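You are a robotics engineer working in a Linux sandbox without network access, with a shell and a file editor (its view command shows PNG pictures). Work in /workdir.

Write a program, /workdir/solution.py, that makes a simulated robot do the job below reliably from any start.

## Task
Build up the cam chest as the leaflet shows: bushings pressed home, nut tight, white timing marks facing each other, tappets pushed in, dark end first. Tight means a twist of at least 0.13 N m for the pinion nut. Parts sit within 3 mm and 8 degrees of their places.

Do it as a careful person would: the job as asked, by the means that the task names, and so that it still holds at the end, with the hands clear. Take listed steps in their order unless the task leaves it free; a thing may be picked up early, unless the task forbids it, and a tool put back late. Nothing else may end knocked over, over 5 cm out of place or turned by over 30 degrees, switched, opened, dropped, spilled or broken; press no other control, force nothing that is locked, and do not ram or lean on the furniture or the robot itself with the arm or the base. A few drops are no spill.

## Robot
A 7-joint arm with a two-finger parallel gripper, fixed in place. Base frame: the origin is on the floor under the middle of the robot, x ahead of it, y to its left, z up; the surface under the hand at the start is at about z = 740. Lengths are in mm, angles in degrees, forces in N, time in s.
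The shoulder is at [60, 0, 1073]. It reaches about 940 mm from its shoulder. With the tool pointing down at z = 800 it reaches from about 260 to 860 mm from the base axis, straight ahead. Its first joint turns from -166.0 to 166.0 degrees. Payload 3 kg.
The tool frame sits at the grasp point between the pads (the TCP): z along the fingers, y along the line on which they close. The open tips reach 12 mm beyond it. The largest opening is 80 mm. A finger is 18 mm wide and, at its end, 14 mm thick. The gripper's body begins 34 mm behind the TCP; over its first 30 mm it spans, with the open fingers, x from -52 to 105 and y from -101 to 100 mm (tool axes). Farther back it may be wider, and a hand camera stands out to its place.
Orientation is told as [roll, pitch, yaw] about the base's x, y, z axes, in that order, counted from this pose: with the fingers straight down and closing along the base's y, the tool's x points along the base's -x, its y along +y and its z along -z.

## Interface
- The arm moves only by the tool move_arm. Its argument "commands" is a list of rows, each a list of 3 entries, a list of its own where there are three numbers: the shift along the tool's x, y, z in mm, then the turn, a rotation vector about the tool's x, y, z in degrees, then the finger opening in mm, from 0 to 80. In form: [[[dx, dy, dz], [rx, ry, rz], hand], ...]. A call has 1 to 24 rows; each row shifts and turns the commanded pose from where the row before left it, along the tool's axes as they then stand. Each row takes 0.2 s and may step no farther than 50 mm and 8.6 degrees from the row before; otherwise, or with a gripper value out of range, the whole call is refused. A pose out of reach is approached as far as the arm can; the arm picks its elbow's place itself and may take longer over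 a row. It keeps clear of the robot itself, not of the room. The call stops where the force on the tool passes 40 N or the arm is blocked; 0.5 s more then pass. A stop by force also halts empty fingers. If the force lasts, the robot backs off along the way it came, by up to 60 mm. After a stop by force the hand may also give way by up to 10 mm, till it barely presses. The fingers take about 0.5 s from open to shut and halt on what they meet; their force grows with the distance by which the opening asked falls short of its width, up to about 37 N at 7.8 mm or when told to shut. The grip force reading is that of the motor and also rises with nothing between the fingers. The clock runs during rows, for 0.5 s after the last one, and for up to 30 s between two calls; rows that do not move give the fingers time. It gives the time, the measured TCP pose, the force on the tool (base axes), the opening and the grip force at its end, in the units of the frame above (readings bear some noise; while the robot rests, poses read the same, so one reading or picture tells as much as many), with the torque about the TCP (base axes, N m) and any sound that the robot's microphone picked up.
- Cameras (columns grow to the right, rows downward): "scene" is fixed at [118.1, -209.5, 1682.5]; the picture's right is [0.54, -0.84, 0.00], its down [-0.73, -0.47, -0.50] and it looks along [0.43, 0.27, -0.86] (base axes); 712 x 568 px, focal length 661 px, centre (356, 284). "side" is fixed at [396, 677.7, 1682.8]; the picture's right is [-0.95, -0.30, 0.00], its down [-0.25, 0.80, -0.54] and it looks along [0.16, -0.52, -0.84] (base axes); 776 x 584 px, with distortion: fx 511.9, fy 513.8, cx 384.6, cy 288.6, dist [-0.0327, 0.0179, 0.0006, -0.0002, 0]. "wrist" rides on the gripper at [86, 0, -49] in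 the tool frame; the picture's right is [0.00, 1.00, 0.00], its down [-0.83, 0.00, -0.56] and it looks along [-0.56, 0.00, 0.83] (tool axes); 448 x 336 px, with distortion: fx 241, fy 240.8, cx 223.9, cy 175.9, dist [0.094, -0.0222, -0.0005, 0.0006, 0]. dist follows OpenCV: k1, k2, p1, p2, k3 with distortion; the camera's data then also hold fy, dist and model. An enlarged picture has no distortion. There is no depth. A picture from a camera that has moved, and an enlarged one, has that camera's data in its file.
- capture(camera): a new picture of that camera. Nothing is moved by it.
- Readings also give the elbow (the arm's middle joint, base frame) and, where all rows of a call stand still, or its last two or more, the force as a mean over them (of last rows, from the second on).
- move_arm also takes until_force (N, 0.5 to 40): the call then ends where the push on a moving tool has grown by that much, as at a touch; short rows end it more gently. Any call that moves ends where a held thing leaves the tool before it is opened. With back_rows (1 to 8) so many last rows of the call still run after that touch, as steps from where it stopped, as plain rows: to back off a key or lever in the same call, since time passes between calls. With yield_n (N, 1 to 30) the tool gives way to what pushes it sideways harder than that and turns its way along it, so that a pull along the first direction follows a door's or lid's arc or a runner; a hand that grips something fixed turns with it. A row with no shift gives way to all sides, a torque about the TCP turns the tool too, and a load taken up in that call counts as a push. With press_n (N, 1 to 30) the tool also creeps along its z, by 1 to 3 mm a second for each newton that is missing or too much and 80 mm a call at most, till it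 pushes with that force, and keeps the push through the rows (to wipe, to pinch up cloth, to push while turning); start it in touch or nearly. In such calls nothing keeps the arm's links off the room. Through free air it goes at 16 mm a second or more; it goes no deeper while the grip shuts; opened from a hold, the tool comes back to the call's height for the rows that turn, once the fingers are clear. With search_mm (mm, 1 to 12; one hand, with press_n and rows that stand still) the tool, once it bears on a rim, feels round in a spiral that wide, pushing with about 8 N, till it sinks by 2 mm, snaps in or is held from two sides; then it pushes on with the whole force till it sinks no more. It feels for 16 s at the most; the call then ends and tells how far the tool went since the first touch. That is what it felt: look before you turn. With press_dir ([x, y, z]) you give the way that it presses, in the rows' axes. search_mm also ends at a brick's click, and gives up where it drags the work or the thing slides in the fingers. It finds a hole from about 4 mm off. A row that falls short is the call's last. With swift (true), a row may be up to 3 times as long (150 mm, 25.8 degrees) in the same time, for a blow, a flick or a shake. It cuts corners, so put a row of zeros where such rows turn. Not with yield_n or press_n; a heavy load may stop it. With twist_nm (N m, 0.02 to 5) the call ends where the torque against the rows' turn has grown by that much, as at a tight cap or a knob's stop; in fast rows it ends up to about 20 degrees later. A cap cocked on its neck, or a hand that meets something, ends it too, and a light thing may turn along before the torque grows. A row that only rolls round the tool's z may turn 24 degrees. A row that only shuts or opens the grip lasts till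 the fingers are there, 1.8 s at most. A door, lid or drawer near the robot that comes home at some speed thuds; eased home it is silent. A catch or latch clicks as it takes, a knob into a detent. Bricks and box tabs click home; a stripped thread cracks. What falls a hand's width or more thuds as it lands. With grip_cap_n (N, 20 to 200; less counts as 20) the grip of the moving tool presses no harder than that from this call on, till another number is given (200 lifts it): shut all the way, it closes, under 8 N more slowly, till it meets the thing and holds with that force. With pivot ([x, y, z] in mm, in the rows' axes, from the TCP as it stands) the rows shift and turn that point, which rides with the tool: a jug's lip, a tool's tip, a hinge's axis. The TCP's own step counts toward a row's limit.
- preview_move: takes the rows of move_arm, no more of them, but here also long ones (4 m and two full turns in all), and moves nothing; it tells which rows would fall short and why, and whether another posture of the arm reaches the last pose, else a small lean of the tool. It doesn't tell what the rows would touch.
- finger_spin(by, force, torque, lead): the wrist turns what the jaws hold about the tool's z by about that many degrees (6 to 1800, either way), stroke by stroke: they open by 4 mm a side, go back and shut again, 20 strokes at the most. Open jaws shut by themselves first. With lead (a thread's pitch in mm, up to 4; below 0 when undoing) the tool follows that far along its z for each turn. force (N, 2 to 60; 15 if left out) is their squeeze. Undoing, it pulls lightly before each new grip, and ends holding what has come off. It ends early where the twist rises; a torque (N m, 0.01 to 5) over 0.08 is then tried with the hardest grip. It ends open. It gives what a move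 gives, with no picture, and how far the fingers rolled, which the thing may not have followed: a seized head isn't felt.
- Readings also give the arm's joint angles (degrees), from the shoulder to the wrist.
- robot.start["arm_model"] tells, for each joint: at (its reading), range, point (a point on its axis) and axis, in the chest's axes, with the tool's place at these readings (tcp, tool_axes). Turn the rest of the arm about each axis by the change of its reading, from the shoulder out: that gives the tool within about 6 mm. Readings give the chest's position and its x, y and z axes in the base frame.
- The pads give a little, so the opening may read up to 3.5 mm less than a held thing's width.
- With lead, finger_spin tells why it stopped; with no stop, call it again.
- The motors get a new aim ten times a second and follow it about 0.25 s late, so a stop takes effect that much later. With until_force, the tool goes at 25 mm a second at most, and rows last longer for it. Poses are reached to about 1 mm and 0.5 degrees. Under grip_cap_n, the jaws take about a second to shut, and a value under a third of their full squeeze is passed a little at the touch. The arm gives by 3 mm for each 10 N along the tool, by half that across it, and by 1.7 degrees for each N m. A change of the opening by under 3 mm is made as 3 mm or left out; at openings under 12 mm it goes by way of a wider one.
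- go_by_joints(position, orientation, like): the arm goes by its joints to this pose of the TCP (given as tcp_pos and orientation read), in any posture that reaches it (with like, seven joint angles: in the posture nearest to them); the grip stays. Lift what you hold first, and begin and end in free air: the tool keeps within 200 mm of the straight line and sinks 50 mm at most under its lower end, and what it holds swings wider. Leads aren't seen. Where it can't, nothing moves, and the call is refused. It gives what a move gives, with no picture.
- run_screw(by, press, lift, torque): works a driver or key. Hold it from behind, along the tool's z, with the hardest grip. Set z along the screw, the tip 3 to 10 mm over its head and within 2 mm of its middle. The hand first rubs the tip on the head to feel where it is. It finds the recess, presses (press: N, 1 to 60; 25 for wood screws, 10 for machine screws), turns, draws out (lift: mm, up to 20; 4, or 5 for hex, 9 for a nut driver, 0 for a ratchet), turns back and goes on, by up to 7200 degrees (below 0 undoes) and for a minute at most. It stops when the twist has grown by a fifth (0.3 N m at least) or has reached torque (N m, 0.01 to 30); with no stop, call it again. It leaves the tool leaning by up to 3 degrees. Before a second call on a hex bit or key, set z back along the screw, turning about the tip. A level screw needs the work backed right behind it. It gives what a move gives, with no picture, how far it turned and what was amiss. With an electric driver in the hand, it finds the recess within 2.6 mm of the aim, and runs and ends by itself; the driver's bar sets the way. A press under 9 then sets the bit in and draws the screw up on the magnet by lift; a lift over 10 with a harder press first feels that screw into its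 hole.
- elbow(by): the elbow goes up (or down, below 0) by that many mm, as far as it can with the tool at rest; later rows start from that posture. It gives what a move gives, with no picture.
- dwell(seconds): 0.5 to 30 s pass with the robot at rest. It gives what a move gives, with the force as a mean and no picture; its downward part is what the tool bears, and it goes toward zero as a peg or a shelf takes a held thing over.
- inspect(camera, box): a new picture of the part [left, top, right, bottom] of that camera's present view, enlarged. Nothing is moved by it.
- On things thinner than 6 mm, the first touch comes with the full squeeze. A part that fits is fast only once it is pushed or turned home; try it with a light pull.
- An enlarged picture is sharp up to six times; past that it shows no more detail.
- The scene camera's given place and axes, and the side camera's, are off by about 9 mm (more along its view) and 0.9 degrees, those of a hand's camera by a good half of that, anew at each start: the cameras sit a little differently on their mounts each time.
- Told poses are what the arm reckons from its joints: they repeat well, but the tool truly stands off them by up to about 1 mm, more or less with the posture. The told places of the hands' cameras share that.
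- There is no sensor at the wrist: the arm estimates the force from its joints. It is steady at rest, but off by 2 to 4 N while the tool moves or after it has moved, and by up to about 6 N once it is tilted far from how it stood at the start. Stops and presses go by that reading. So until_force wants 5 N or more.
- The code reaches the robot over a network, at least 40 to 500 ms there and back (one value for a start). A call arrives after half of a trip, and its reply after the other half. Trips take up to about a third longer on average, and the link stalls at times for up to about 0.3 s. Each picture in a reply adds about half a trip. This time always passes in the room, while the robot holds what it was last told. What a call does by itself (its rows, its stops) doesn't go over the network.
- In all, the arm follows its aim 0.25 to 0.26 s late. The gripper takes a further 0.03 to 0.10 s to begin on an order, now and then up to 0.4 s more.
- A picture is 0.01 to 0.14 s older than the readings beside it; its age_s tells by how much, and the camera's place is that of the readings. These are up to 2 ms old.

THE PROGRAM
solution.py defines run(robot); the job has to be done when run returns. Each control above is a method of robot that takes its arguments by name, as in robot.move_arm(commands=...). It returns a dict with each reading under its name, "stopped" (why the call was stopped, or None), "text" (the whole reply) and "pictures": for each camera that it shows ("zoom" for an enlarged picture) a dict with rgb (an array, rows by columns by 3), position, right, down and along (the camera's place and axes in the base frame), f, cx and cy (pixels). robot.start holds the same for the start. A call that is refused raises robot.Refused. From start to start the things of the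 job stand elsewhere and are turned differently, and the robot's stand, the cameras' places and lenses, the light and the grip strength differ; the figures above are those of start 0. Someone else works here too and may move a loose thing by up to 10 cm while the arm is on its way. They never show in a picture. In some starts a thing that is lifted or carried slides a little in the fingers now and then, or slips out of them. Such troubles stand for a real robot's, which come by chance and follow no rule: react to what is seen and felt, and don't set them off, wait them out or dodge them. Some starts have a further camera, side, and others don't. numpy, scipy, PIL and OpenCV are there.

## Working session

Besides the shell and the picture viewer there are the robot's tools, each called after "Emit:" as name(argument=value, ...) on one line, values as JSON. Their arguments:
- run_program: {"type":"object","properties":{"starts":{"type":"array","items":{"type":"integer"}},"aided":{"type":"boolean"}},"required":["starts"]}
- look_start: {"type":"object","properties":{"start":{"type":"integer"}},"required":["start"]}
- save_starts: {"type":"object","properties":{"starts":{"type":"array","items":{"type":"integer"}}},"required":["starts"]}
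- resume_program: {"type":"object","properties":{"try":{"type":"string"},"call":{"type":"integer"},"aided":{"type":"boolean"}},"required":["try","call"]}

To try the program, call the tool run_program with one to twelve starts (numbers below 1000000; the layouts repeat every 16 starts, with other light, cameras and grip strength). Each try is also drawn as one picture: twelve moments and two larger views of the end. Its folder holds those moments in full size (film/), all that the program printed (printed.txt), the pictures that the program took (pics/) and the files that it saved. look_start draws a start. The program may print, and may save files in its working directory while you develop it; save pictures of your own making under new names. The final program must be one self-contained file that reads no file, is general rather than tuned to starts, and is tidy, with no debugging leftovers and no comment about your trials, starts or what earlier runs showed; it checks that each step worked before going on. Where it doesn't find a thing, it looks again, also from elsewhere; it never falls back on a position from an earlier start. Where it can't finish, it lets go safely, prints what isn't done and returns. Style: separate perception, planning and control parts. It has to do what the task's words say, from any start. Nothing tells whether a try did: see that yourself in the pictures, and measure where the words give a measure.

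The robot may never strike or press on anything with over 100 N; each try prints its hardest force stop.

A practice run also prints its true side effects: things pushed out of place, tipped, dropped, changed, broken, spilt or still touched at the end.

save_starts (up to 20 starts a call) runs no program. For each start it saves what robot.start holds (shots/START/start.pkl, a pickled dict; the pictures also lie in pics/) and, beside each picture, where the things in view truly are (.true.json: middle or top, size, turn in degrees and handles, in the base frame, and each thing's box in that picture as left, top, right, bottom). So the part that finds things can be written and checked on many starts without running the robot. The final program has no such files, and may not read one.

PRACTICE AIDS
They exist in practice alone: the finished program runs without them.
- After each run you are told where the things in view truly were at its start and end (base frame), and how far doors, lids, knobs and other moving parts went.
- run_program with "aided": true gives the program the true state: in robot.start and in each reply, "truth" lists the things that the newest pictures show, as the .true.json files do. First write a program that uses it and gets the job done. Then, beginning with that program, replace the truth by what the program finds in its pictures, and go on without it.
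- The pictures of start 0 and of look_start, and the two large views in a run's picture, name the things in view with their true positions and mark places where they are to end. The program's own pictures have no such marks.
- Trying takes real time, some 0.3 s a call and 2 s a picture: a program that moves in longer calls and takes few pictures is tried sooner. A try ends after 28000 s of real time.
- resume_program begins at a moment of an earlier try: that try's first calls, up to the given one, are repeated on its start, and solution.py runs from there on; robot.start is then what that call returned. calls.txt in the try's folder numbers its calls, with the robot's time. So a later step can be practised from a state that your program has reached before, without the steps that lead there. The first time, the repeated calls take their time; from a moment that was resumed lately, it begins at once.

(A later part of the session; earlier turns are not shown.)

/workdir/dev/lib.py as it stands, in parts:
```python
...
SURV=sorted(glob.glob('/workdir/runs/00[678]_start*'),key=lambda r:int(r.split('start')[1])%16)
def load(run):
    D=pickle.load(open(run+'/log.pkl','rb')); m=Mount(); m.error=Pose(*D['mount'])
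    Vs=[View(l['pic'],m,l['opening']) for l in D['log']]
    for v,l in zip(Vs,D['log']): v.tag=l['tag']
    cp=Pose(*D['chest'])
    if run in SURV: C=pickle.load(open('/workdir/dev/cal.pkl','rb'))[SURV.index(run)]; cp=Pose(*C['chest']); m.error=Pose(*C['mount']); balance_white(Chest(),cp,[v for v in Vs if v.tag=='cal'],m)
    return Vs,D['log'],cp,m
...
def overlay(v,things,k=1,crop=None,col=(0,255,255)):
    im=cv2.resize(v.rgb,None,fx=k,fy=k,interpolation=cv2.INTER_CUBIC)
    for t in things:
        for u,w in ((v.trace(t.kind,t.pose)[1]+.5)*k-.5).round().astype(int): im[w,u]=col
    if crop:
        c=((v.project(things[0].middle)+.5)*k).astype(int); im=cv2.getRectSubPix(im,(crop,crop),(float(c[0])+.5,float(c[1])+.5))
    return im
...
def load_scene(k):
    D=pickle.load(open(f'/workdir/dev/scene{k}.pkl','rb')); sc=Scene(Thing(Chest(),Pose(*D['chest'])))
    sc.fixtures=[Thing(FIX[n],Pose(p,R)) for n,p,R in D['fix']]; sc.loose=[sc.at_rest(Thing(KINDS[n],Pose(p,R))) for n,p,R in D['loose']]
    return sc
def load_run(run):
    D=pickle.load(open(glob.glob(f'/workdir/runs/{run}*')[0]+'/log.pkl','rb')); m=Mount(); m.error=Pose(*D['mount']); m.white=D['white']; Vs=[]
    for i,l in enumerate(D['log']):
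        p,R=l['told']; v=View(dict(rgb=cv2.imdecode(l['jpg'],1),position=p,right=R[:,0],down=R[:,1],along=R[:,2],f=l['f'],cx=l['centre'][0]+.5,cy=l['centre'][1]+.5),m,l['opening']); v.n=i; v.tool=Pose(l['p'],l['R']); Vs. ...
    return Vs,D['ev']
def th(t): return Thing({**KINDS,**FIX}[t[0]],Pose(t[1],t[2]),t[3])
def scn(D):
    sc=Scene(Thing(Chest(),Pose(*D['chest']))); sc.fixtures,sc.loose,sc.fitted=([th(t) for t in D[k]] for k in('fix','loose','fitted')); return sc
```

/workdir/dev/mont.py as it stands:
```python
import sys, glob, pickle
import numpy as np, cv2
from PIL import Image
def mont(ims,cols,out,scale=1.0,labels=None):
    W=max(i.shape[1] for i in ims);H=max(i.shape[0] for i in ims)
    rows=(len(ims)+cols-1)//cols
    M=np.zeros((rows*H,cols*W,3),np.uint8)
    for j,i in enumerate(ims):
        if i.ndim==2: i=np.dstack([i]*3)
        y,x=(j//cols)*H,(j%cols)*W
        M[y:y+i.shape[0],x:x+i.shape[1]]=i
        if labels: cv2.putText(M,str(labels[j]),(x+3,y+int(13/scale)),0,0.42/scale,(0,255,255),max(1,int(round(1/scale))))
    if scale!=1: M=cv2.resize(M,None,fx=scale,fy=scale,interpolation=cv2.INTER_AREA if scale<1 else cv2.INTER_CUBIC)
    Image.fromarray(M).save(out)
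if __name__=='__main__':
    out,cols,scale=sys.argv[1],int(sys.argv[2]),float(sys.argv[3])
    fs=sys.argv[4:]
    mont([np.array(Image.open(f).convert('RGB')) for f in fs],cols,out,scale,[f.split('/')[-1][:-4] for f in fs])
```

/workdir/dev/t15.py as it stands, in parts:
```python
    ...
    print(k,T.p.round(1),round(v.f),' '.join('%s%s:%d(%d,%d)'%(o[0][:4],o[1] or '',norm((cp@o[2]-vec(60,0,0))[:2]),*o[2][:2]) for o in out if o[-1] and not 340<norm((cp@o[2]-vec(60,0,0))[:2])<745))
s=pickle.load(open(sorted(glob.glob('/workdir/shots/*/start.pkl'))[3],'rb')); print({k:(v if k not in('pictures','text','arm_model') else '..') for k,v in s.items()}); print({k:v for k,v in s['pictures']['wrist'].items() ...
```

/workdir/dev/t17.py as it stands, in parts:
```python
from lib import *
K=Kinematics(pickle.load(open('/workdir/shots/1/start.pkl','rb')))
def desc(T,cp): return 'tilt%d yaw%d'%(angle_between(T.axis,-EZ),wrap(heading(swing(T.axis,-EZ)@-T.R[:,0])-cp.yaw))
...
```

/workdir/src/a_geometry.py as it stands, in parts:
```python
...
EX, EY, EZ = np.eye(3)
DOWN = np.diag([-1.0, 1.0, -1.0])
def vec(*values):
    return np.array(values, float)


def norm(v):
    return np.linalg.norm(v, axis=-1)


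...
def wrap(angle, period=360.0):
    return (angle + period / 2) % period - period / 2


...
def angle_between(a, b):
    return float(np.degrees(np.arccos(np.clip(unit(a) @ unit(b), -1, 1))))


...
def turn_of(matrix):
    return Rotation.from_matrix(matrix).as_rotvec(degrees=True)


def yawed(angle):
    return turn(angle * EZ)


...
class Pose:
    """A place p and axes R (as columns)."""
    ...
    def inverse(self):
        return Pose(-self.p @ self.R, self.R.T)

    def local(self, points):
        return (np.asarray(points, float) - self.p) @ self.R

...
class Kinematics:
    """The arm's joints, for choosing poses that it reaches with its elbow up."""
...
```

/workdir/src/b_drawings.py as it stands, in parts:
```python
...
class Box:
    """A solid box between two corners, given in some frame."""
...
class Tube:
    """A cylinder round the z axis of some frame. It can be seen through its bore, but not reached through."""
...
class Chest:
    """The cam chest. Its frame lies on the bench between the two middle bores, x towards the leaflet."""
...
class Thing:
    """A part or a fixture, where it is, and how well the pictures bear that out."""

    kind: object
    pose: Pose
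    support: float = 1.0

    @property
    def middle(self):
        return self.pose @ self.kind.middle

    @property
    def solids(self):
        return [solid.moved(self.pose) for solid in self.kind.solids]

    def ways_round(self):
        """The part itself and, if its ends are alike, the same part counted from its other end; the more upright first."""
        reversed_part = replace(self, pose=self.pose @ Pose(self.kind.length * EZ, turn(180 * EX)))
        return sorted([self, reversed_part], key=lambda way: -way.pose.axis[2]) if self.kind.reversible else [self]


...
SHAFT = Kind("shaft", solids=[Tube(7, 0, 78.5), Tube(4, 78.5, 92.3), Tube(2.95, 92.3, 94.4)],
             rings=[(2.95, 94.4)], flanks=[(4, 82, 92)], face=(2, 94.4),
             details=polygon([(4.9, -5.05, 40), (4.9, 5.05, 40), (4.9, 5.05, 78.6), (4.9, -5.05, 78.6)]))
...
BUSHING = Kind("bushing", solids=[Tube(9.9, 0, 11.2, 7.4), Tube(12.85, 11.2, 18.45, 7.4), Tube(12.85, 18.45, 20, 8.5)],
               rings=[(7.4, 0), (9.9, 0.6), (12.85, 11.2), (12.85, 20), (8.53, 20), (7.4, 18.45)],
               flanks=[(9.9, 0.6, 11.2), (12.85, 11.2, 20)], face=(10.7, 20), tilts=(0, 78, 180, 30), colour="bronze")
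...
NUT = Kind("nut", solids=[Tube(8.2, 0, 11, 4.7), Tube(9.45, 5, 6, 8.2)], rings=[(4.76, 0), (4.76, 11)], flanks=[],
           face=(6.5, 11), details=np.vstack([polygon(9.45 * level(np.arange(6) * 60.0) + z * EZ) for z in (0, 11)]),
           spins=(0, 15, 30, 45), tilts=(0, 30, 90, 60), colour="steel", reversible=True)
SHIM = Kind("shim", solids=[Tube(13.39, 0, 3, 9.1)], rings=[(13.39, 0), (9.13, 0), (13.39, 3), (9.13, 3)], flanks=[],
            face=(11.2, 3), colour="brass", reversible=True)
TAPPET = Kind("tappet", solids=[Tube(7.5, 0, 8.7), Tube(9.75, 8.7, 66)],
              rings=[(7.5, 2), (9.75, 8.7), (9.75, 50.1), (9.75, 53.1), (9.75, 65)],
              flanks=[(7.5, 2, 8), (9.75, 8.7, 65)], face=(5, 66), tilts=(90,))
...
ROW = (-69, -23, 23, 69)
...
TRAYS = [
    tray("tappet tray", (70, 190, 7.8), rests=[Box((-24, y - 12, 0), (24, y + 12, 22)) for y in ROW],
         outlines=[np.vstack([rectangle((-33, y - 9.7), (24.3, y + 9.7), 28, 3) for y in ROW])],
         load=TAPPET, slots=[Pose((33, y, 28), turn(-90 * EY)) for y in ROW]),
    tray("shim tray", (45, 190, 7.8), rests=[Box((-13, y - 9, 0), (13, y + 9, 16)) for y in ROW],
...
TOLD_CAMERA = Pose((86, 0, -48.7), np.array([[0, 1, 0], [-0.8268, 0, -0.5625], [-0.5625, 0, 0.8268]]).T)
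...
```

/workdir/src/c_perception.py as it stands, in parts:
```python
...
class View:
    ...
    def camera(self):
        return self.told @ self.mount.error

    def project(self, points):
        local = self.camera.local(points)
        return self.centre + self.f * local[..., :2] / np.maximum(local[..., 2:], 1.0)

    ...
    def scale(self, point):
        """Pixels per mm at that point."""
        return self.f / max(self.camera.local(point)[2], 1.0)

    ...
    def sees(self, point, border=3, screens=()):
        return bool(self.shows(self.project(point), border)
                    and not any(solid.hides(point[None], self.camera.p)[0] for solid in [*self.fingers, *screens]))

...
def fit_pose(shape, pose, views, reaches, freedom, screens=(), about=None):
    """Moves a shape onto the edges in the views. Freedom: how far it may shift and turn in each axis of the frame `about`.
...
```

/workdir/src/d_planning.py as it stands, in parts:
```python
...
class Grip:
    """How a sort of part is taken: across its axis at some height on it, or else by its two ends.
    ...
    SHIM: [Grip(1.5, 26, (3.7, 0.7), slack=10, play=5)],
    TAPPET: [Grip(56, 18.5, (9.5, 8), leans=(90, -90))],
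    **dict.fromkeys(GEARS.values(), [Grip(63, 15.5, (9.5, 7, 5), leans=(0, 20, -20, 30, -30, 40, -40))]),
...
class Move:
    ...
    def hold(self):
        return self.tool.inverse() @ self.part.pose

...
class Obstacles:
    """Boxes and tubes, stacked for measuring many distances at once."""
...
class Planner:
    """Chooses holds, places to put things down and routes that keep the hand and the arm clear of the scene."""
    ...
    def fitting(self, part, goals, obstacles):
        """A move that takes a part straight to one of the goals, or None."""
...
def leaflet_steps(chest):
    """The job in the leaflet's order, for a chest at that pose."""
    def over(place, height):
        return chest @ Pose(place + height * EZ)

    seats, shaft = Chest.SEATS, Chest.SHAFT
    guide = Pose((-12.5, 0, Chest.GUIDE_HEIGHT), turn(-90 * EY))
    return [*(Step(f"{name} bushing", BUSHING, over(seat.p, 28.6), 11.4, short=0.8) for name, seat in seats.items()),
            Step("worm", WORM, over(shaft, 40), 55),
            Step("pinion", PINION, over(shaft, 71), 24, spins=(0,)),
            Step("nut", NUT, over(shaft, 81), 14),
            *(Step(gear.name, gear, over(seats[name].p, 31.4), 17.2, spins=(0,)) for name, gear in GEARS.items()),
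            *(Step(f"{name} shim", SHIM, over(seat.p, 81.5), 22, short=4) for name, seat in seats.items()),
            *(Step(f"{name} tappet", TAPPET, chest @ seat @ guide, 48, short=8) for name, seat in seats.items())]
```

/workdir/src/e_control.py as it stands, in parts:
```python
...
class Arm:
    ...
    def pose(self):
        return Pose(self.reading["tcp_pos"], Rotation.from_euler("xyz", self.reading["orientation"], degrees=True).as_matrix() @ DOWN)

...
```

View /tmp/v.png

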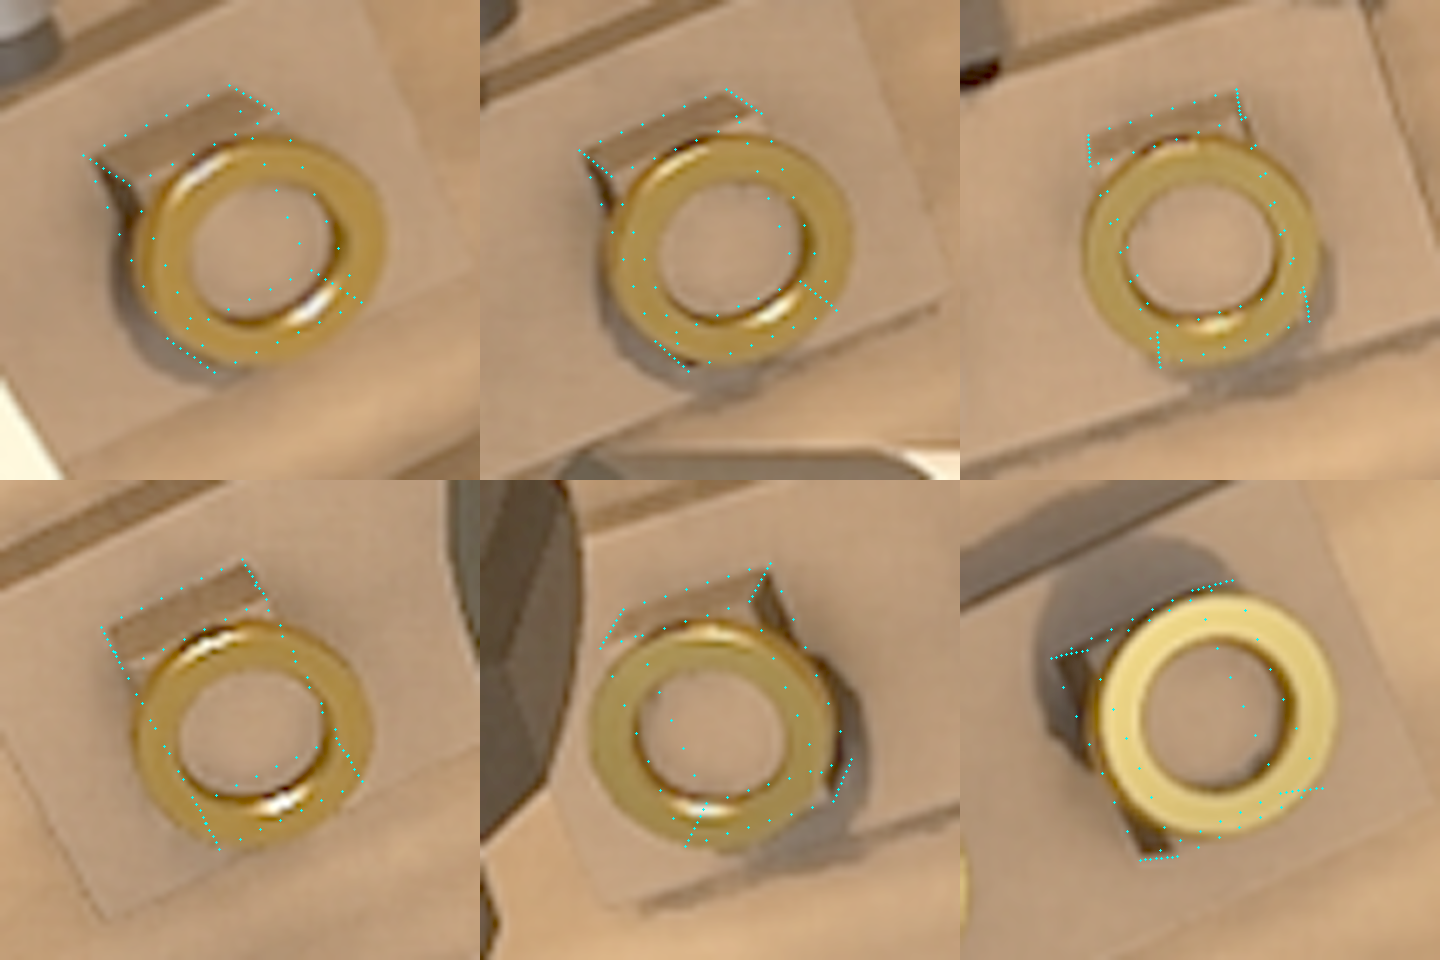

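```bash
cd /workdir && python3 - <<'E'
import re
p='src/b_drawings.py'; s=open(p).read()
s=s.replace("rests=[Box((-24, y - 12, 0), (24, y + 12, 22)) for y in ROW]","rests=[Box((x - 4, y - 9, 0), (x + 4, y + 9, 22)) for x in (-20, 20) for y in ROW]")
s=s.replace("(24.3, y + 9.7), 28, 3)","(24.3, y + 9.7), 27, 3)").replace("Pose((33, y, 28)","Pose((33, y, 27)")
open(p,'w').write(s)
p='src/d_planning.py'; s=open(p).read()
s=s.replace("Grip(56, 18.5, (9.5, 8), leans=(90, -90))","Grip(37.5, 18.5, (9.7, 8), leans=(90, -90))").replace("48, short=8)","48, short=23)")
open(p,'w').write(s)
E
grep -n "STEP red shim" -A22 runs/010_start1/out.txt | cut -c1-220
cd dev; cat > t18.py <<'E'
from lib import *
K=Kinematics(pickle.load(open('/workdir/shots/1/start.pkl','rb')))
for k in range(16):
    sc=load_scene(k); P=Planner(K,sc); cp=sc.chest.pose; out=[]
    S=leaflet_steps(cp)
    for kind in (SHIM,TAPPET):
        first=[s.kind for s in S].index(kind)
        sc.fitted=[Thing(s.kind,s.home) for s in S[:first]]; sc.loose=[p for p in sc.loose if p.kind in (kind,TAPPET)]
        for p in [p for p in sc.loose if p.kind is kind]:
            mv=P.fitting(p,S[first].goals,Obstacles(sc.solids(but=[p])))
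            if not mv or (kind is SHIM and abs(12-(mv.hold@mv.grip.point)[2]-3.7)>.1):
                tr=[f for f in sc.fixtures if f.kind.load is kind][0]
                out.append((kind.name,cp.local(p.middle).round()[:2].tolist(),'r%d'%norm((p.middle-K.shoulder)[:2]),'yaw%d'%wrap(tr.pose.yaw-cp.yaw,180),bool(mv)))
    print(k,out)
E
OMP_NUM_THREADS=1 timeout 500 python3 -u t18.py
```

```text
367:STEP red shim cpu 57
368-  plan shim(-8,-221,17 t0 0.65) 0s ('shim', 'picktilt 0', 'lean 0', 'final')
369-    #393 630s pick/travel  [ 572.1 -202.1  940.9] F [-0.3, 0.4, -0.4] op 59.6 0.0 
370-    #394 630s pick/set_opening  [ 572.1 -202.   940.8] F [-0.2, 0.3, -0.4] op 34.7 0.1  mean force=[-0.25, 0.39, -0.38] joints allow a turn about the tool's z of=[220.0, -110.0]
371-  refit shim [151] d [-0.   -0.03 -0.11] [ 0. -0. -0.] sup 0.87
372-    #396 632s pick  [ 572.2 -201.7  793.2] F [0.4, -0.3, -0.3] op 34.7 0.0  joints allow a turn about the tool's z of=[260.0, -150.0]
373-  refit shim [152] d [-0.28  0.17 -0.03] [-0. -0.  0.] sup 0.78
374-  refit shim [151, 152] d [-0.09 -0.05  0.06] [-0.  0. -0.] sup 0.79
375-    #398 634s pick/feel {'until_force': 7} [ 571.7 -201.3  773.2] F [-1.0, 0.1, 1.3] op 34.7 0.0  joints allow a turn about the tool's z of=[260.0, -150.0]
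376-    #399 636s pick/feel {'until_force': 7} [ 572.1 -202.2  765.6] F [-0.9, 0.2, -0.7] op 34.7 0.0  joints allow a turn about the tool's z of=[260.0, -150.0]
377-    #400 636s pick/set_opening  [ 572.3 -202.   765.7] F [-0.6, 0.6, 0.2] op 25.2 29.5  mean force=[-0.85, 0.46, -0.18] joints allow a turn about the tool's z of=[260.0, -150.0]
378-    #401 638s pick  [ 572.3 -201.3  787.1] F [-0.2, -0.6, -1.9] op 25.2 30.4  joints allow a turn about the tool's z of=[260.0, -150.0]
379-    #402 640s pick/rise  [ 571.8 -201.6  940.5] F [-0.7, -0.6, -1.3] op 25.2 29.5  joints allow a turn about the tool's z of=[220.0, -110.0]
380-  inhand shim 153 d [-0.02 -0.01 -0.13] [ 0.   0.7 -0. ] sup 0.72
381-    #404 642s slide_in/offer/carry/travel  [601.4  98.2 940.2] F [-1.3, -0.7, 0.0] op 25.2 29.5 
382-  inhand shim 154 d [-0.01  0.01  0.03] [ 0.  -0.1 -0. ] sup 0.76
383-    #406 644s fit/slide_in/offer  [601.5 100.5 870.1] F [0.2, -0.3, -1.0] op 25.2 29.8  joints allow a turn about the tool's z of=[230.0, -180.0]
384-    #407 646s fit/slide_in/offer  [602.3  99.7 868.6] F [-3.0, 1.8, 12.2] op 25.2 30.2  joints allow a turn about the tool's z of=[230.0, -180.0]
385-    #408 647s fit/slide_in/offer  [603.6  99.1 864.8] F [-4.1, 1.0, 26.9] op 25.3 29.7  joints allow a turn about the tool's z of=[230.0, -180.0]
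386-    #409 648s fit/slide_in/feel {'until_force': 8} [603.2  98.6 865. ] F [-1.2, -1.3, 4.0] op 25.3 30.1  joints allow a turn about the tool's z of=[230.0, -180.0] stopped in row 3=the force on the tool changed by as 
387-left 29.186749532418887
388-    #411 649s fit/slide_in/release/set_opening  [602.   98.6 864.1] F [0.5, -0.3, -1.0] op 34.3 0.0  mean force=[0.27, -0.64, 0.46] joints allow a turn about the tool's z of=[230.0, -180.0]
389-    #412 650s fit/slide_in/release  [602.   98.4 886. ] F [0.4, -0.1, -0.7] op 34.3 0.1  joints allow a turn about the tool's z of=[230.0, -180.0]
0 [('shim', [36.0, -206.0], 'r572', 'yaw0', False)]
1 [('shim', [-8.0, -222.0], 'r550', 'yaw-10', False)]
2 [('shim', [-17.0, -194.0], 'r518', 'yaw-9', False)]
3 [('shim', [36.0, -206.0], 'r586', 'yaw0', False)]
4 [('shim', [36.0, -206.0], 'r638', 'yaw0', False)]
5 [('shim', [36.0, -206.0], 'r650', 'yaw0', False)]
6 [('shim', [36.0, -206.0], 'r660', 'yaw0', False)]
7 [('shim', [-7.0, -216.0], 'r533', 'yaw-4', False)]
8 [('shim', [28.0, -189.0], 'r589', 'yaw0', False), ('shim', [28.0, -234.0], 'r608', 'yaw0', False)]
9 [('shim', [36.0, -206.0], 'r649', 'yaw0', False), ('tappet', [-37.0, -181.0], 'r574', 'yaw-1', False)]
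10 [('shim', [5.0, -248.0], 'r594', 'yaw-12', True), ('shim', [16.0, -203.0], 'r584', 'yaw-12', False)]
11 [('shim', [27.0, -181.0], 'r570', 'yaw-15', False), ('shim', [14.0, -225.0], 'r572', 'yaw-15', False)]
12 [('shim', [22.0, -243.0], 'r630', 'yaw2', False), ('shim', [19.0, -197.0], 'r606', 'yaw2', False)]
13 [('shim', [36.0, -206.0], 'r603', 'yaw0', False), ('tappet', [-37.0, -210.0], 'r539', 'yaw0', False)]
14 [('shim', [33.0, -235.0], 'r577', 'yaw1', False), ('shim', [32.0, -189.0], 'r565', 'yaw1', False)]
15 [('shim', [22.0, -222.0], 'r597', 'yaw3', False)]
```

```bash
cd /workdir; grep -n "SEEN" runs/010_start1/out.txt | cut -c1-160; grep -n "finger_spin\|screw_nut" -A2 runs/010_start1/out.txt | grep -v "^--" | cut -c1-520 | tail -22; grep -n "press_bushing" -A1 runs/010_start1/out.txt | head -8 | cut -c1-420; sed -n '388,394p' runs/010_start1/calls.txt | cut -c1-200
```

```text
53:SEEN red bushing [-0.25  0.23 -0.14] [-0.  0.  0.] 0.7653001432604237
84:SEEN yellow bushing [ 0.37 -0.05 -0.13] [-0.  0.  0.] 0.7042734880121786
115:SEEN green bushing [-0.55 -0.29 -0.04] [-0.  0.  0.] 0.6572431261644238
146:SEEN blue bushing [-0.29 -0.21 -0.06] [-0.  0.  0.] 0.6985333919455454
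173:SEEN worm [-0.11 -0.4  -0.03] [-0.  0. -0.] 0.7882306879950527
225:SEEN pinion [ 0.15 -0.09  0.01] [-0.    0.    1.77] 0.5897928846590786
258:SEEN nut [-0.2   0.09 -0.02] [-0.    0.   -1.88] 0.8707648468474832
285:SEEN yellow cam gear [ 0.43 -0.51 -0.53] [-0.    0.    0.36] 0.6181602849907704
312:SEEN red cam gear [ 0.13 -0.18 -0.58] [ -0.     0.   132.52] 0.6133269765486262
339:SEEN green cam gear [-0.01  0.33 -0.57] [  0.     0.   162.54] 0.6471626079940074
366:SEEN blue cam gear [ 0.17  0.3  -0.54] [ -0.    -0.   -77.53] 0.659231707681202
393:SEEN red shim [-0.18 -0.37 -0.  ] [-0.  0.  0.] 0.08246419553047031
240:    #283 349s screw_nut/offer/carry/travel  [621.4  40.7 940. ] F [-0.7, 0.4, -1.0] op 16.5 30.2 
241-  inhand nut 121 d [ 0.02 -0.02 -0.23] [-0.  -0.4 -1.3] sup 0.51
242:    #285 350s fit/screw_nut/offer  [621.3  41.3 865.9] F [-0.3, -1.0, 0.2] op 16.5 29.8  joints allow a turn about the tool's z of=[280.0, -120.0]
243:    #286 351s fit/screw_nut/offer  [621.2  40.9 856.9] F [-0.4, 0.0, -0.2] op 16.5 30.3  joints allow a turn about the tool's z of=[280.0, -120.0]
244:    #287 352s fit/screw_nut/offer  [621.2  40.9 853.3] F [-0.6, 0.7, -0.7] op 16.5 29.8  joints allow a turn about the tool's z of=[280.0, -120.0]
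245:    #288 354s fit/screw_nut/feel {'until_force': 6} [621.   41.  848.6] F [-0.5, 0.4, 0.7] op 16.5 29.7  joints allow a turn about the tool's z of=[280.0, -120.0] stopped in row 8=the force on the tool changed by as much as was asked; the commanded pose now lies on the row's line, as far along as the tool got
246-left [-0.45  0.08 12.32]
247:    #290 414s fit/screw_nut {'by': 1800, 'torque': 0.2, 'lead': 1.25} [621.6  40.8 847.1] F [0.2, 0.5, 0.1] op 27.4 0.0  mean force=[-0.03, 0.27, 0.27] fingers rolled=1160.0 strokes=7
248-left [ 0.15 -0.12 10.82]
249:    #292 484s fit/screw_nut {'by': 1800, 'torque': 0.2, 'lead': 1.25} [621.4  40.8 842.2] F [0.9, 0.2, -0.8] op 26.5 0.1  mean force=[0.35, 0.07, -0.48] fingers rolled=1080.0 strokes=7
250-left [-0.05 -0.12  5.92]
251:    #294 514s fit/screw_nut {'by': 1800, 'torque': 0.2, 'lead': 1.25} [621.5  40.5 842.2] F [-0.7, -0.9, 0.7] op 27.2 0.1  mean force=[-0.64, -0.76, 0.7] fingers rolled=135.0 strokes=4
252-left [ 0.05 -0.42  5.92]
253:    #296 515s fit/screw_nut/release/set_opening  [621.5  40.5 842.2] F [-0.6, -0.8, 0.6] op 24.1 0.0  mean force=[-0.63, -0.91, 0.67] joints allow a turn about the tool's z of=[90.0, -310.0]
254:    #297 516s fit/screw_nut/release  [620.9  40.9 863.9] F [0.0, 0.6, 0.5] op 24.1 0.1  joints allow a turn about the tool's z of=[90.0, -310.0]
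255-    #298 517s fit/rise  [620.9  40.5 940.1] F [-0.6, 0.2, 0.0] op 24.1 0.0  joints allow a turn about the tool's z of=[90.0, -280.0]
256-    #299 518s fit/set_opening  [621.1  40.5 940.3] F [-0.4, 0.4, 0.5] op 60.1 0.1  mean force=[-0.36, 0.43, 0.49] joints allow a turn about the tool's z of=[90.0, -280.0]
46:    #117 117s fit/press_bushing/set_opening  [601.6  99.1 815.9] F [0.1, -0.3, -1.2] op 12.5 0.0  mean force=[0.15, -0.25, -1.13] joints allow a turn about the tool's z of=[120.0, -290.0]
47:    #118 118s fit/press_bushing  [602.3  99.4 803.2] F [-0.1, -0.1, 0.5] op 12.5 0.1  joints allow a turn about the tool's z of=[120.0, -290.0]
48:    #119 122s fit/press_bushing/feel {'until_force': 30} [602.3 100.1 800.8] F [-0.7, -0.6, 3.0] op 12.5 0.1  joints allow a turn about the tool's z of=[120.0, -290.0] heard=snap stopped in row 17=the force on the tool changed by as much as was asked; the commanded pose now lies on the row's line, as far along as the tool got
49-pressed [ 0.72  0.6  -0.58]
--
77:    #143 151s fit/press_bushing/set_opening  [580.9  47.6 815.4] F [0.8, -0.4, -0.7] op 12.5 0.0  mean force=[0.67, -0.33, -0.68] joints allow a turn about the tool's z of=[340.0, -70.0]
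78:    #144 152s fit/press_bushing  [580.3  48.7 803.8] F [-0.1, 0.5, 0.2] op 12.5 0.1  joints allow a turn about the tool's z of=[340.0, -70.0]
79:    #145 156s fit/press_bushing/feel {'until_force': 30} [580.2  48.7 800.6] F [-0.8, 0.1, 2.0] op 12.5 0.1  joints allow a turn about the tool's z of=[340.0, -70.0] heard=snap stopped in row 16=the force on the tool changed by as much as was asked; the commanded pose now lies on the row's line, as far along as the tool got
388 620.6 s move_arm
389 621.8 s move_arm
390 623.0 s move_arm
391 624.4 s move_arm
392 624.5 s inspect
393 629.5 s go_by_joints
394 630.5 s move_arm
```

```bash
cd /workdir/dev && cat > v7.py <<'E'
from lib import *
out=[]
for k in range(16):
    Vs,L,cp,m=load(SURV[k]); c=cp@(Chest.SHAFT+75*EZ)
    vs=[v for v in Vs if v.tag=='cal' and v.sees(c,25)]
    v=min(vs,key=lambda v:angle_between(v.camera.p-c,cp.R@vec(1,0,1.3)))
    s=v.scale(c); im=cv2.getRectSubPix(v.rgb,(int(46*s),int(46*s)),tuple(map(float,v.project(c))))
    out.append(cv2.resize(im,(160,160),interpolation=cv2.INTER_CUBIC))
    best=max((fit_pose(SHAFT,cp@Pose(Chest.SHAFT,yawed(a)),vs,(1.5,1,1,.7,.5,.4),(.1,.1,.1,0,0,10)) for a in range(-30,31,15)),key=lambda f:f[1])
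    print(k,'%.1f %.2f'%(wrap(best[0].yaw-cp.yaw),best[1]),end=' | ')
cv2.imwrite('/tmp/v.png',np.vstack([np.hstack(out[i:i+8]) for i in (0,8)])[...,::-1])
E
OMP_NUM_THREADS=1 timeout 300 python3 v7.py
```

```text
0 -0.8 0.55 | 1 -2.9 0.61 | 2 -1.4 0.65 | 3 -5.0 0.68 | 4 -0.6 0.56 | 5 -3.0 0.48 | 6 -2.6 0.57 | 7 -3.2 0.62 | 8 -3.5 0.62 | 9 -3.1 0.59 | 10 -2.2 0.61 | 11 -3.6 0.69 | 12 -0.6 0.61 | 13 -1.0 0.56 | 14 -5.0 0.65 | 15 0.6 0.56 | 
```

View /tmp/v.png

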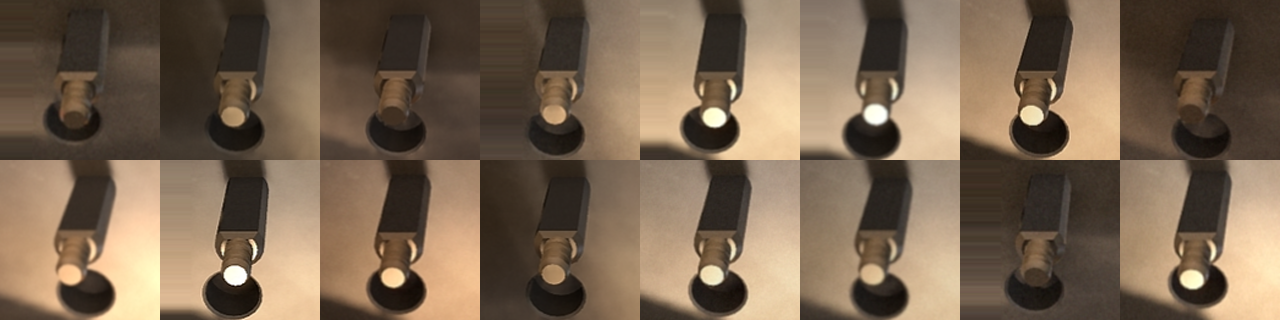

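```bash
cd /workdir && grep -B1 "^left" runs/010_start1/out.txt | grep -v "^--" | sed 's/joints allow.*\]//' | cut -c1-170 | head -14; grep -B1 "^left" runs/010_start1/out.txt | grep -v "^--" | sed 's/joints allow.*\]//' | cut -c1-170 | sed -n 21,28p; cd dev; cat > t19.py <<'E'
from lib import *
Vs,E=load_run(sys.argv[1])
R2=(2.5,2,1.5,1.5,1,1,.7,.5,.4,.4)
for e in E:
    if e['ev']=='hand':
        part=th(e['part']); pads=Pose(*e['pads']); v=Vs[e['views'][0]]; c=part.pose.local(pads.p); o=[]
        for sl in (.3,4):
            p,s=fit_pose(part.kind,part.pose,[v],R2,(sl,.15,3,.5,4,1.5),(),pads)
            o.append('%s %s %.2f'%(pads.local(p@c),(turn_of(p.R@part.pose.R.T)@pads.R).round(1),s))
        print(v.n,part.kind.name[:6],*o,sep=' | ')
sc=scn([e for e in E if e['ev']=='refit'][-1]['scene']); st=[s for s in leaflet_steps(sc.chest.pose) if s.kind is NUT][0]
for n in (123,124,125):
    b=max((fit_pose(NUT,st.home@Pose(h*EZ,yawed(a)),[Vs[n]],R2,(.2,.2,4,0,0,15)) for h in range(0,13,3) for a in (0,20,40)),key=lambda f:f[1]); print(n,st.home.local(b[0].p),b[1])
E
OMP_NUM_THREADS=1 timeout 300 python3 t19.py 010
```

```text
    #113 114s fit/slide_in/feel {'until_force': 8} [601.6  99.4 794.8] F [-2.0, -1.2, 5.3] op 24.5 30.1  
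left 0.05317918019496315
    #139 148s fit/slide_in/feel {'until_force': 8} [580.4  47.4 794.1] F [0.0, 0.5, 0.1] op 24.4 30.0  
left -0.11159526951735625
    #165 184s fit/slide_in/feel {'until_force': 8} [579.8  -7.7 794.9] F [0.7, 0.0, 0.8] op 24.5 29.7   stopped in row 6=the force on the tool changed by as much as was a
left 0.6801208673349828
    #191 220s fit/slide_in/feel {'until_force': 8} [601.3 -59.3 793.9] F [-0.5, 0.6, 0.9] op 24.2 30.1   stopped in row 6=the force on the tool changed by as much as was 
left 0.36063018402930486
    #217 256s fit/slide_in/feel {'until_force': 8} [620.8  40.7 809.8] F [1.2, -2.3, 0.3] op 25.5 30.3  
left 0.6040264384269972
    #265 328s fit/slide_in/feel {'until_force': 8} [621.8  40.4 825.8] F [0.9, 0.1, -0.2] op 30.7 30.0  
left 1.0300591483380157
    #288 354s fit/screw_nut/feel {'until_force': 6} [621.   41.  848.6] F [-0.5, 0.4, 0.7] op 16.5 29.7   stopped in row 8=the force on the tool changed by as much as was
left [-0.45  0.08 12.32]
    #317 540s fit/slide_in/feel {'until_force': 8} [580.1  47.9 838.8] F [-0.5, 0.6, -2.7] op 15.5 29.6  
left 0.42443536882827665
    #340 569s fit/slide_in/feel {'until_force': 8} [604.  100.1 840. ] F [1.2, 0.9, -2.8] op 15.7 29.4  
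left 0.6656186164496154
    #363 593s fit/slide_in/feel {'until_force': 8} [580.4  -8.5 846.5] F [-0.5, -1.4, -0.5] op 15.7 30.2   stopped in row 8=the force on the tool changed by as much as wa
left 8.181244710512381
    #386 619s fit/slide_in/feel {'until_force': 8} [601.8 -59.  837.6] F [-0.7, 0.6, -2.1] op 15.7 29.7  
left -0.38644303395188656
77 | bushin | [-0.11  0.02 -0.16] [ 0.   0.5 -0. ] 0.55 | [-1.88  0.02  0.96] [ 0. -0. -0.] 0.69
78 | bushin | [-0.09  0.07  0.35] [ 0.  -0.1 -0. ] 0.55 | [-1.68  0.09  1.34] [ 0.  -0.6 -0. ] 0.71
83 | bushin | [-0.05  0.03  0.6 ] [ 0.   0.1 -0. ] 0.64 | [-0.67  0.02  0.98] [ 0.  -0.1  0. ] 0.66
84 | bushin | [-0.06  0.05 -0.11] [-0.  -0.5 -0. ] 0.56 | [-0.97  0.06  0.45] [-0.  -0.7 -0. ] 0.60
89 | bushin | [-0.09 -0.   -0.64] [ 0.   0.5 -0. ] 0.51 | [-1.76 -0.01  0.38] [ 0. -0. -0.] 0.62
90 | bushin | [-0.1   0.01  0.28] [ 0.   0.2 -0. ] 0.54 | [-1.9   0.    1.37] [ 0.  -0.4 -0. ] 0.70
95 | bushin | [-0.09  0.06  0.03] [-0.   0.4  0. ] 0.55 | [-1.54  0.07  0.91] [-0.1 -0.1  0. ] 0.65
96 | bushin | [-0.07  0.01 -0.3 ] [-0.  -0.2  0. ] 0.66 | [-1.05  0.    0.31] [-0.  -0.5  0. ] 0.70
101 | worm | [-0.11  0.02 -0.28] [-0.   0.2  0. ] 0.73 | [-1.07  0.03  0.25] [-0.   0.3  0. ] 0.78
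102 | worm | [-0.08  0.03  0.27] [ 0.   0.1 -0. ] 0.67 | [-0.66  0.03  0.58] [ 0.   0.1 -0. ] 0.69
107 | pinion | [-0.01  0.05 -0.26] [ 0.1 -0.   0.3] 0.57 | [-0.76  0.05  0.16] [ 0.  -0.3  0.3] 0.57
108 | pinion | [-0.    0.11  0.79] [0.1 0.1 0.4] 0.45 | [-0.27  0.11  0.95] [0.1 0.  0.4] 0.45
114 | pinion | [ 0.01 -0.07  0.33] [-0.1  0.4 -0.2] 0.53 | [ 0.59 -0.06  0.01] [-0.1  0.6 -0.2] 0.52
115 | pinion | [-0.02  0.11 -0.99] [ 0.1 -0.3  0.4] 0.45 | [-1.76  0.12  0.01] [ 0.1 -0.9  0.4] 0.51
120 | nut | [0.02 0.01 0.8 ] [ 0.  -0.6 -0.1] 0.46 | [1.09 0.01 0.17] [ 0.  -0.2 -0.1] 0.48
121 | nut | [ 0.01 -0.01 -0.22] [ 0.  -0.5 -0.1] 0.45 | [ 0.64 -0.01 -0.59] [ 0.  -0.3 -0.1] 0.49
129 | yellow | [-0.03  0.04  0.23] [-0.1 -0.2  0. ] 0.67 | [-0.17  0.04  0.34] [-0.1 -0.2  0. ] 0.67
130 | yellow | [-0.    0.07 -0.16] [-0.   0.4  0.2] 0.55 | [-0.12  0.08 -0.08] [-0.   0.4  0.1] 0.56
135 | red ca | [-0.02  0.03 -0.11] [ 0.  -0.8  0.1] 0.66 | [-0.37  0.02  0.16] [ 0.  -0.4  0.2] 0.67
136 | red ca | [-0.07 -0.03 -0.55] [ 0.  -0.4  0.2] 0.63 | [-0.97 -0.04  0.14] [0.1 0.6 0.2] 0.65
141 | green  | [-0.07  0.1  -0.05] [-0.3 -0.3  0.5] 0.54 | [-0.6   0.1   0.33] [-0.3 -0.   0.4] 0.58
142 | green  | [-0.04  0.02  0.03] [ 0.1  0.2 -0.5] 0.65 | [-0.44  0.01  0.3 ] [ 0.1  0.4 -0.5] 0.66
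147 | blue c | [-0.08  0.01 -0.11] [-0.  -0.1 -0. ] 0.60 | [-0.83  0.01  0.43] [-0.   0.3 -0. ] 0.62
148 | blue c | [-0.07  0.11 -0.2 ] [-0.2  0.1  0.1] 0.45 | [-0.47  0.12  0.12] [-0.2  0.3  0.1] 0.47
153 | shim | [-0.02 -0.01 -0.14] [ 0.   0.7 -0. ] 0.72 | [-0.61 -0.01  0.24] [ 0.   0.4 -0. ] 0.73
154 | shim | [-0.01  0.01  0.02] [ 0. -0. -0.] 0.76 | [-0.37  0.01  0.25] [ 0.  -0.3 -0. ] 0.77
123 [ 0.04 -0.04  4.26] 0.7368601364472078
124 [ 0.02 -0.03  0.51] 0.6930817433730387
125 [-0.03 -0.02 -0.  ] 0.6808588332503739
```

```bash
cd /workdir/dev; cat > t20.py <<'E'
from lib import *
for f in sorted(glob.glob('/workdir/shots/*/start.pkl'))[:40:3]:
    s=pickle.load(open(f,'rb')); T=Pose(s['tcp_pos'],Rotation.from_euler('xyz',s['orientation'],degrees=True).as_matrix()@DOWN); w=s['pictures']['wrist']
    print(f.split('/')[3],T.local(w['position']).round(1),(np.array(w['along'])@T.R).round(3),T.p.round(),end=' ; ')
Vs,E=load_run('010'); print()
D=np.array([v.tool.local((v.told@TOLD_CAMERA.inverse()).p) for v in Vs[75:160]]); print(D.mean(0),D.std(0))
print([ (e['views'][0],D[e['views'][0]-75].round(1).tolist()) for e in E if e['ev']=='hand'][:16])
R2=(2.5,2,1.5,1.5,1,1,.7,.5,.4,.4)
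for R,r in ((12.85,8.53),(12.7,8.53),(12.6,8.53),(12.5,8.53),(12.7,8.4),(12.6,8.4),(12.5,8.4),(12.6,8.3)):
    K=replace(BUSHING,rings=[(7.4, 0), (9.9, 0.6), (R, 11.2), (R, 20), (r, 20), (7.4, 18.45)],flanks=[(9.9, 0.6, 11.2), (R, 11.2, 20)],solids=[Tube(9.9, 0, 11.2, 7.4), Tube(R, 11.2, 18.45, 7.4), Tube(R, 18.45, 20, r)])
    o=[]
    for e in E:
        if e['ev']=='hand' and e['part'][0]=='bushing':
            part=th(e['part']); pads=Pose(*e['pads']); v=Vs[e['views'][0]]; c=part.pose.local(pads.p)
            p,s=fit_pose(K,part.pose,[v],R2,(4,.15,3,.5,4,1.5),(),pads); o.append([*pads.local(p@c),s])
    o2=[]
    for e in E:
        if e['ev']=='refit' and e['part'][0]=='bushing' and len(e['views'])==2:
            part=th(e['part']); p,s=fit_pose(K,part.pose,[Vs[i] for i in e['views']],R2,(3,3,3,1,1,1)); o2.append([*(p.p-part.pose.p),s])
    print(R,r,np.mean(o,0),np.std(o,0),np.mean(o2,0))
E
OMP_NUM_THREADS=1 timeout 300 python3 t20.py
```

```text
0 [ 85.9  -0.1 -48.8] [-0.56  0.    0.83] [ 359.  327. 1108.] ; 1000 [ 86.1   0.3 -48.9] [-0.56 -0.    0.83] [ 277. -424. 1082.] ; 13 [ 86.4  -0.4 -48.6] [-0.56  0.    0.83] [ 367.  157. 1102.] ; 16 [ 85.9   0.1 -48.8] [-0.56  0.    0.83] [ 480.   57. 1087.] ; 19 [ 86.2   0.2 -48.7] [-0.56  0.    0.83] [ 468. -179. 1030.] ; 3 [ 85.9  -0.  -48.9] [-0.56  0.    0.83] [ 466. -138. 1078.] ; 48 [ 85.7   0.1 -48.8] [-0.56  0.    0.83] [ 378. -185. 1089.] ; 7 [ 85.9   0.  -48.5] [-0.56 -0.    0.83] [ 501.   79. 1045.] ; 
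[-0.01  0.09  0.02] [0.24 0.2  0.25]
[(77, [-0.1, 0.1, -0.0]), (78, [0.2, 0.3, 0.0]), (83, [0.4, 0.1, 0.2]), (84, [-0.1, 0.2, 0.3]), (89, [-0.0, -0.1, -0.5]), (90, [-0.2, -0.0, -0.2]), (95, [-0.2, 0.1, 0.2]), (96, [0.4, -0.0, -0.5]), (101, [-0.2, -0.0, -0.1]), (102, [-0.0, 0.0, -0.0]), (107, [-0.2, -0.1, -0.4]), (108, [0.4, 0.4, 0.1]), (114, [0.3, -0.1, 0.2]), (115, [0.1, 0.6, -0.7]), (120, [-0.1, 0.0, -0.1]), (121, [0.1, -0.2, -0.4])]
12.85 8.53 [-1.43  0.03  0.84  0.66] [0.44 0.03 0.39 0.04] [-0.21 -0.22 -0.01  0.72]
12.7 8.53 [-1.25  0.04  0.72  0.67] [0.43 0.04 0.38 0.04] [-0.25 -0.21  0.14  0.71]
12.6 8.53 [-1.12  0.03  0.64  0.67] [0.45 0.04 0.38 0.04] [-0.27 -0.2   0.24  0.69]
12.5 8.53 [-0.98  0.03  0.56  0.67] [0.44 0.04 0.38 0.04] [-0.29 -0.2   0.37  0.67]
12.7 8.4 [-1.17  0.03  0.67  0.67] [0.44 0.04 0.38 0.03] [-0.26 -0.21  0.17  0.72]
12.6 8.4 [-1.04  0.03  0.59  0.68] [0.45 0.04 0.38 0.03] [-0.27 -0.21  0.29  0.7 ]
12.5 8.4 [-0.9   0.04  0.51  0.67] [0.45 0.04 0.38 0.03] [-0.28 -0.22  0.41  0.68]
12.6 8.3 [-0.97  0.03  0.55  0.67] [0.45 0.04 0.37 0.03] [-0.27 -0.22  0.33  0.7 ]
```

```bash
cd /workdir/dev; cat > t21.py <<'E'
from lib import *
Vs,E=load_run(sys.argv[1]); ims=[]
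R2=(2.5,2,1.5,1.5,1,1,.7,.5,.4,.4)
for e in E:
    if e['ev']=='hand' and e['views'][0] in map(int,sys.argv[2:]):
        part=th(e['part']); pads=Pose(*e['pads']); v=Vs[e['views'][0]]
        for sl in (.3,4):
            p,s=fit_pose(part.kind,part.pose,[v],R2,(sl,.15,3,.5,4,1.5),(),pads)
            ims.append(overlay(v,[Thing(part.kind,p)],2.4,520))
mont(ims,2,'/tmp/v.png')
E
OMP_NUM_THREADS=1 timeout 300 python3 t21.py 010 90
```

```text
(no output)
```

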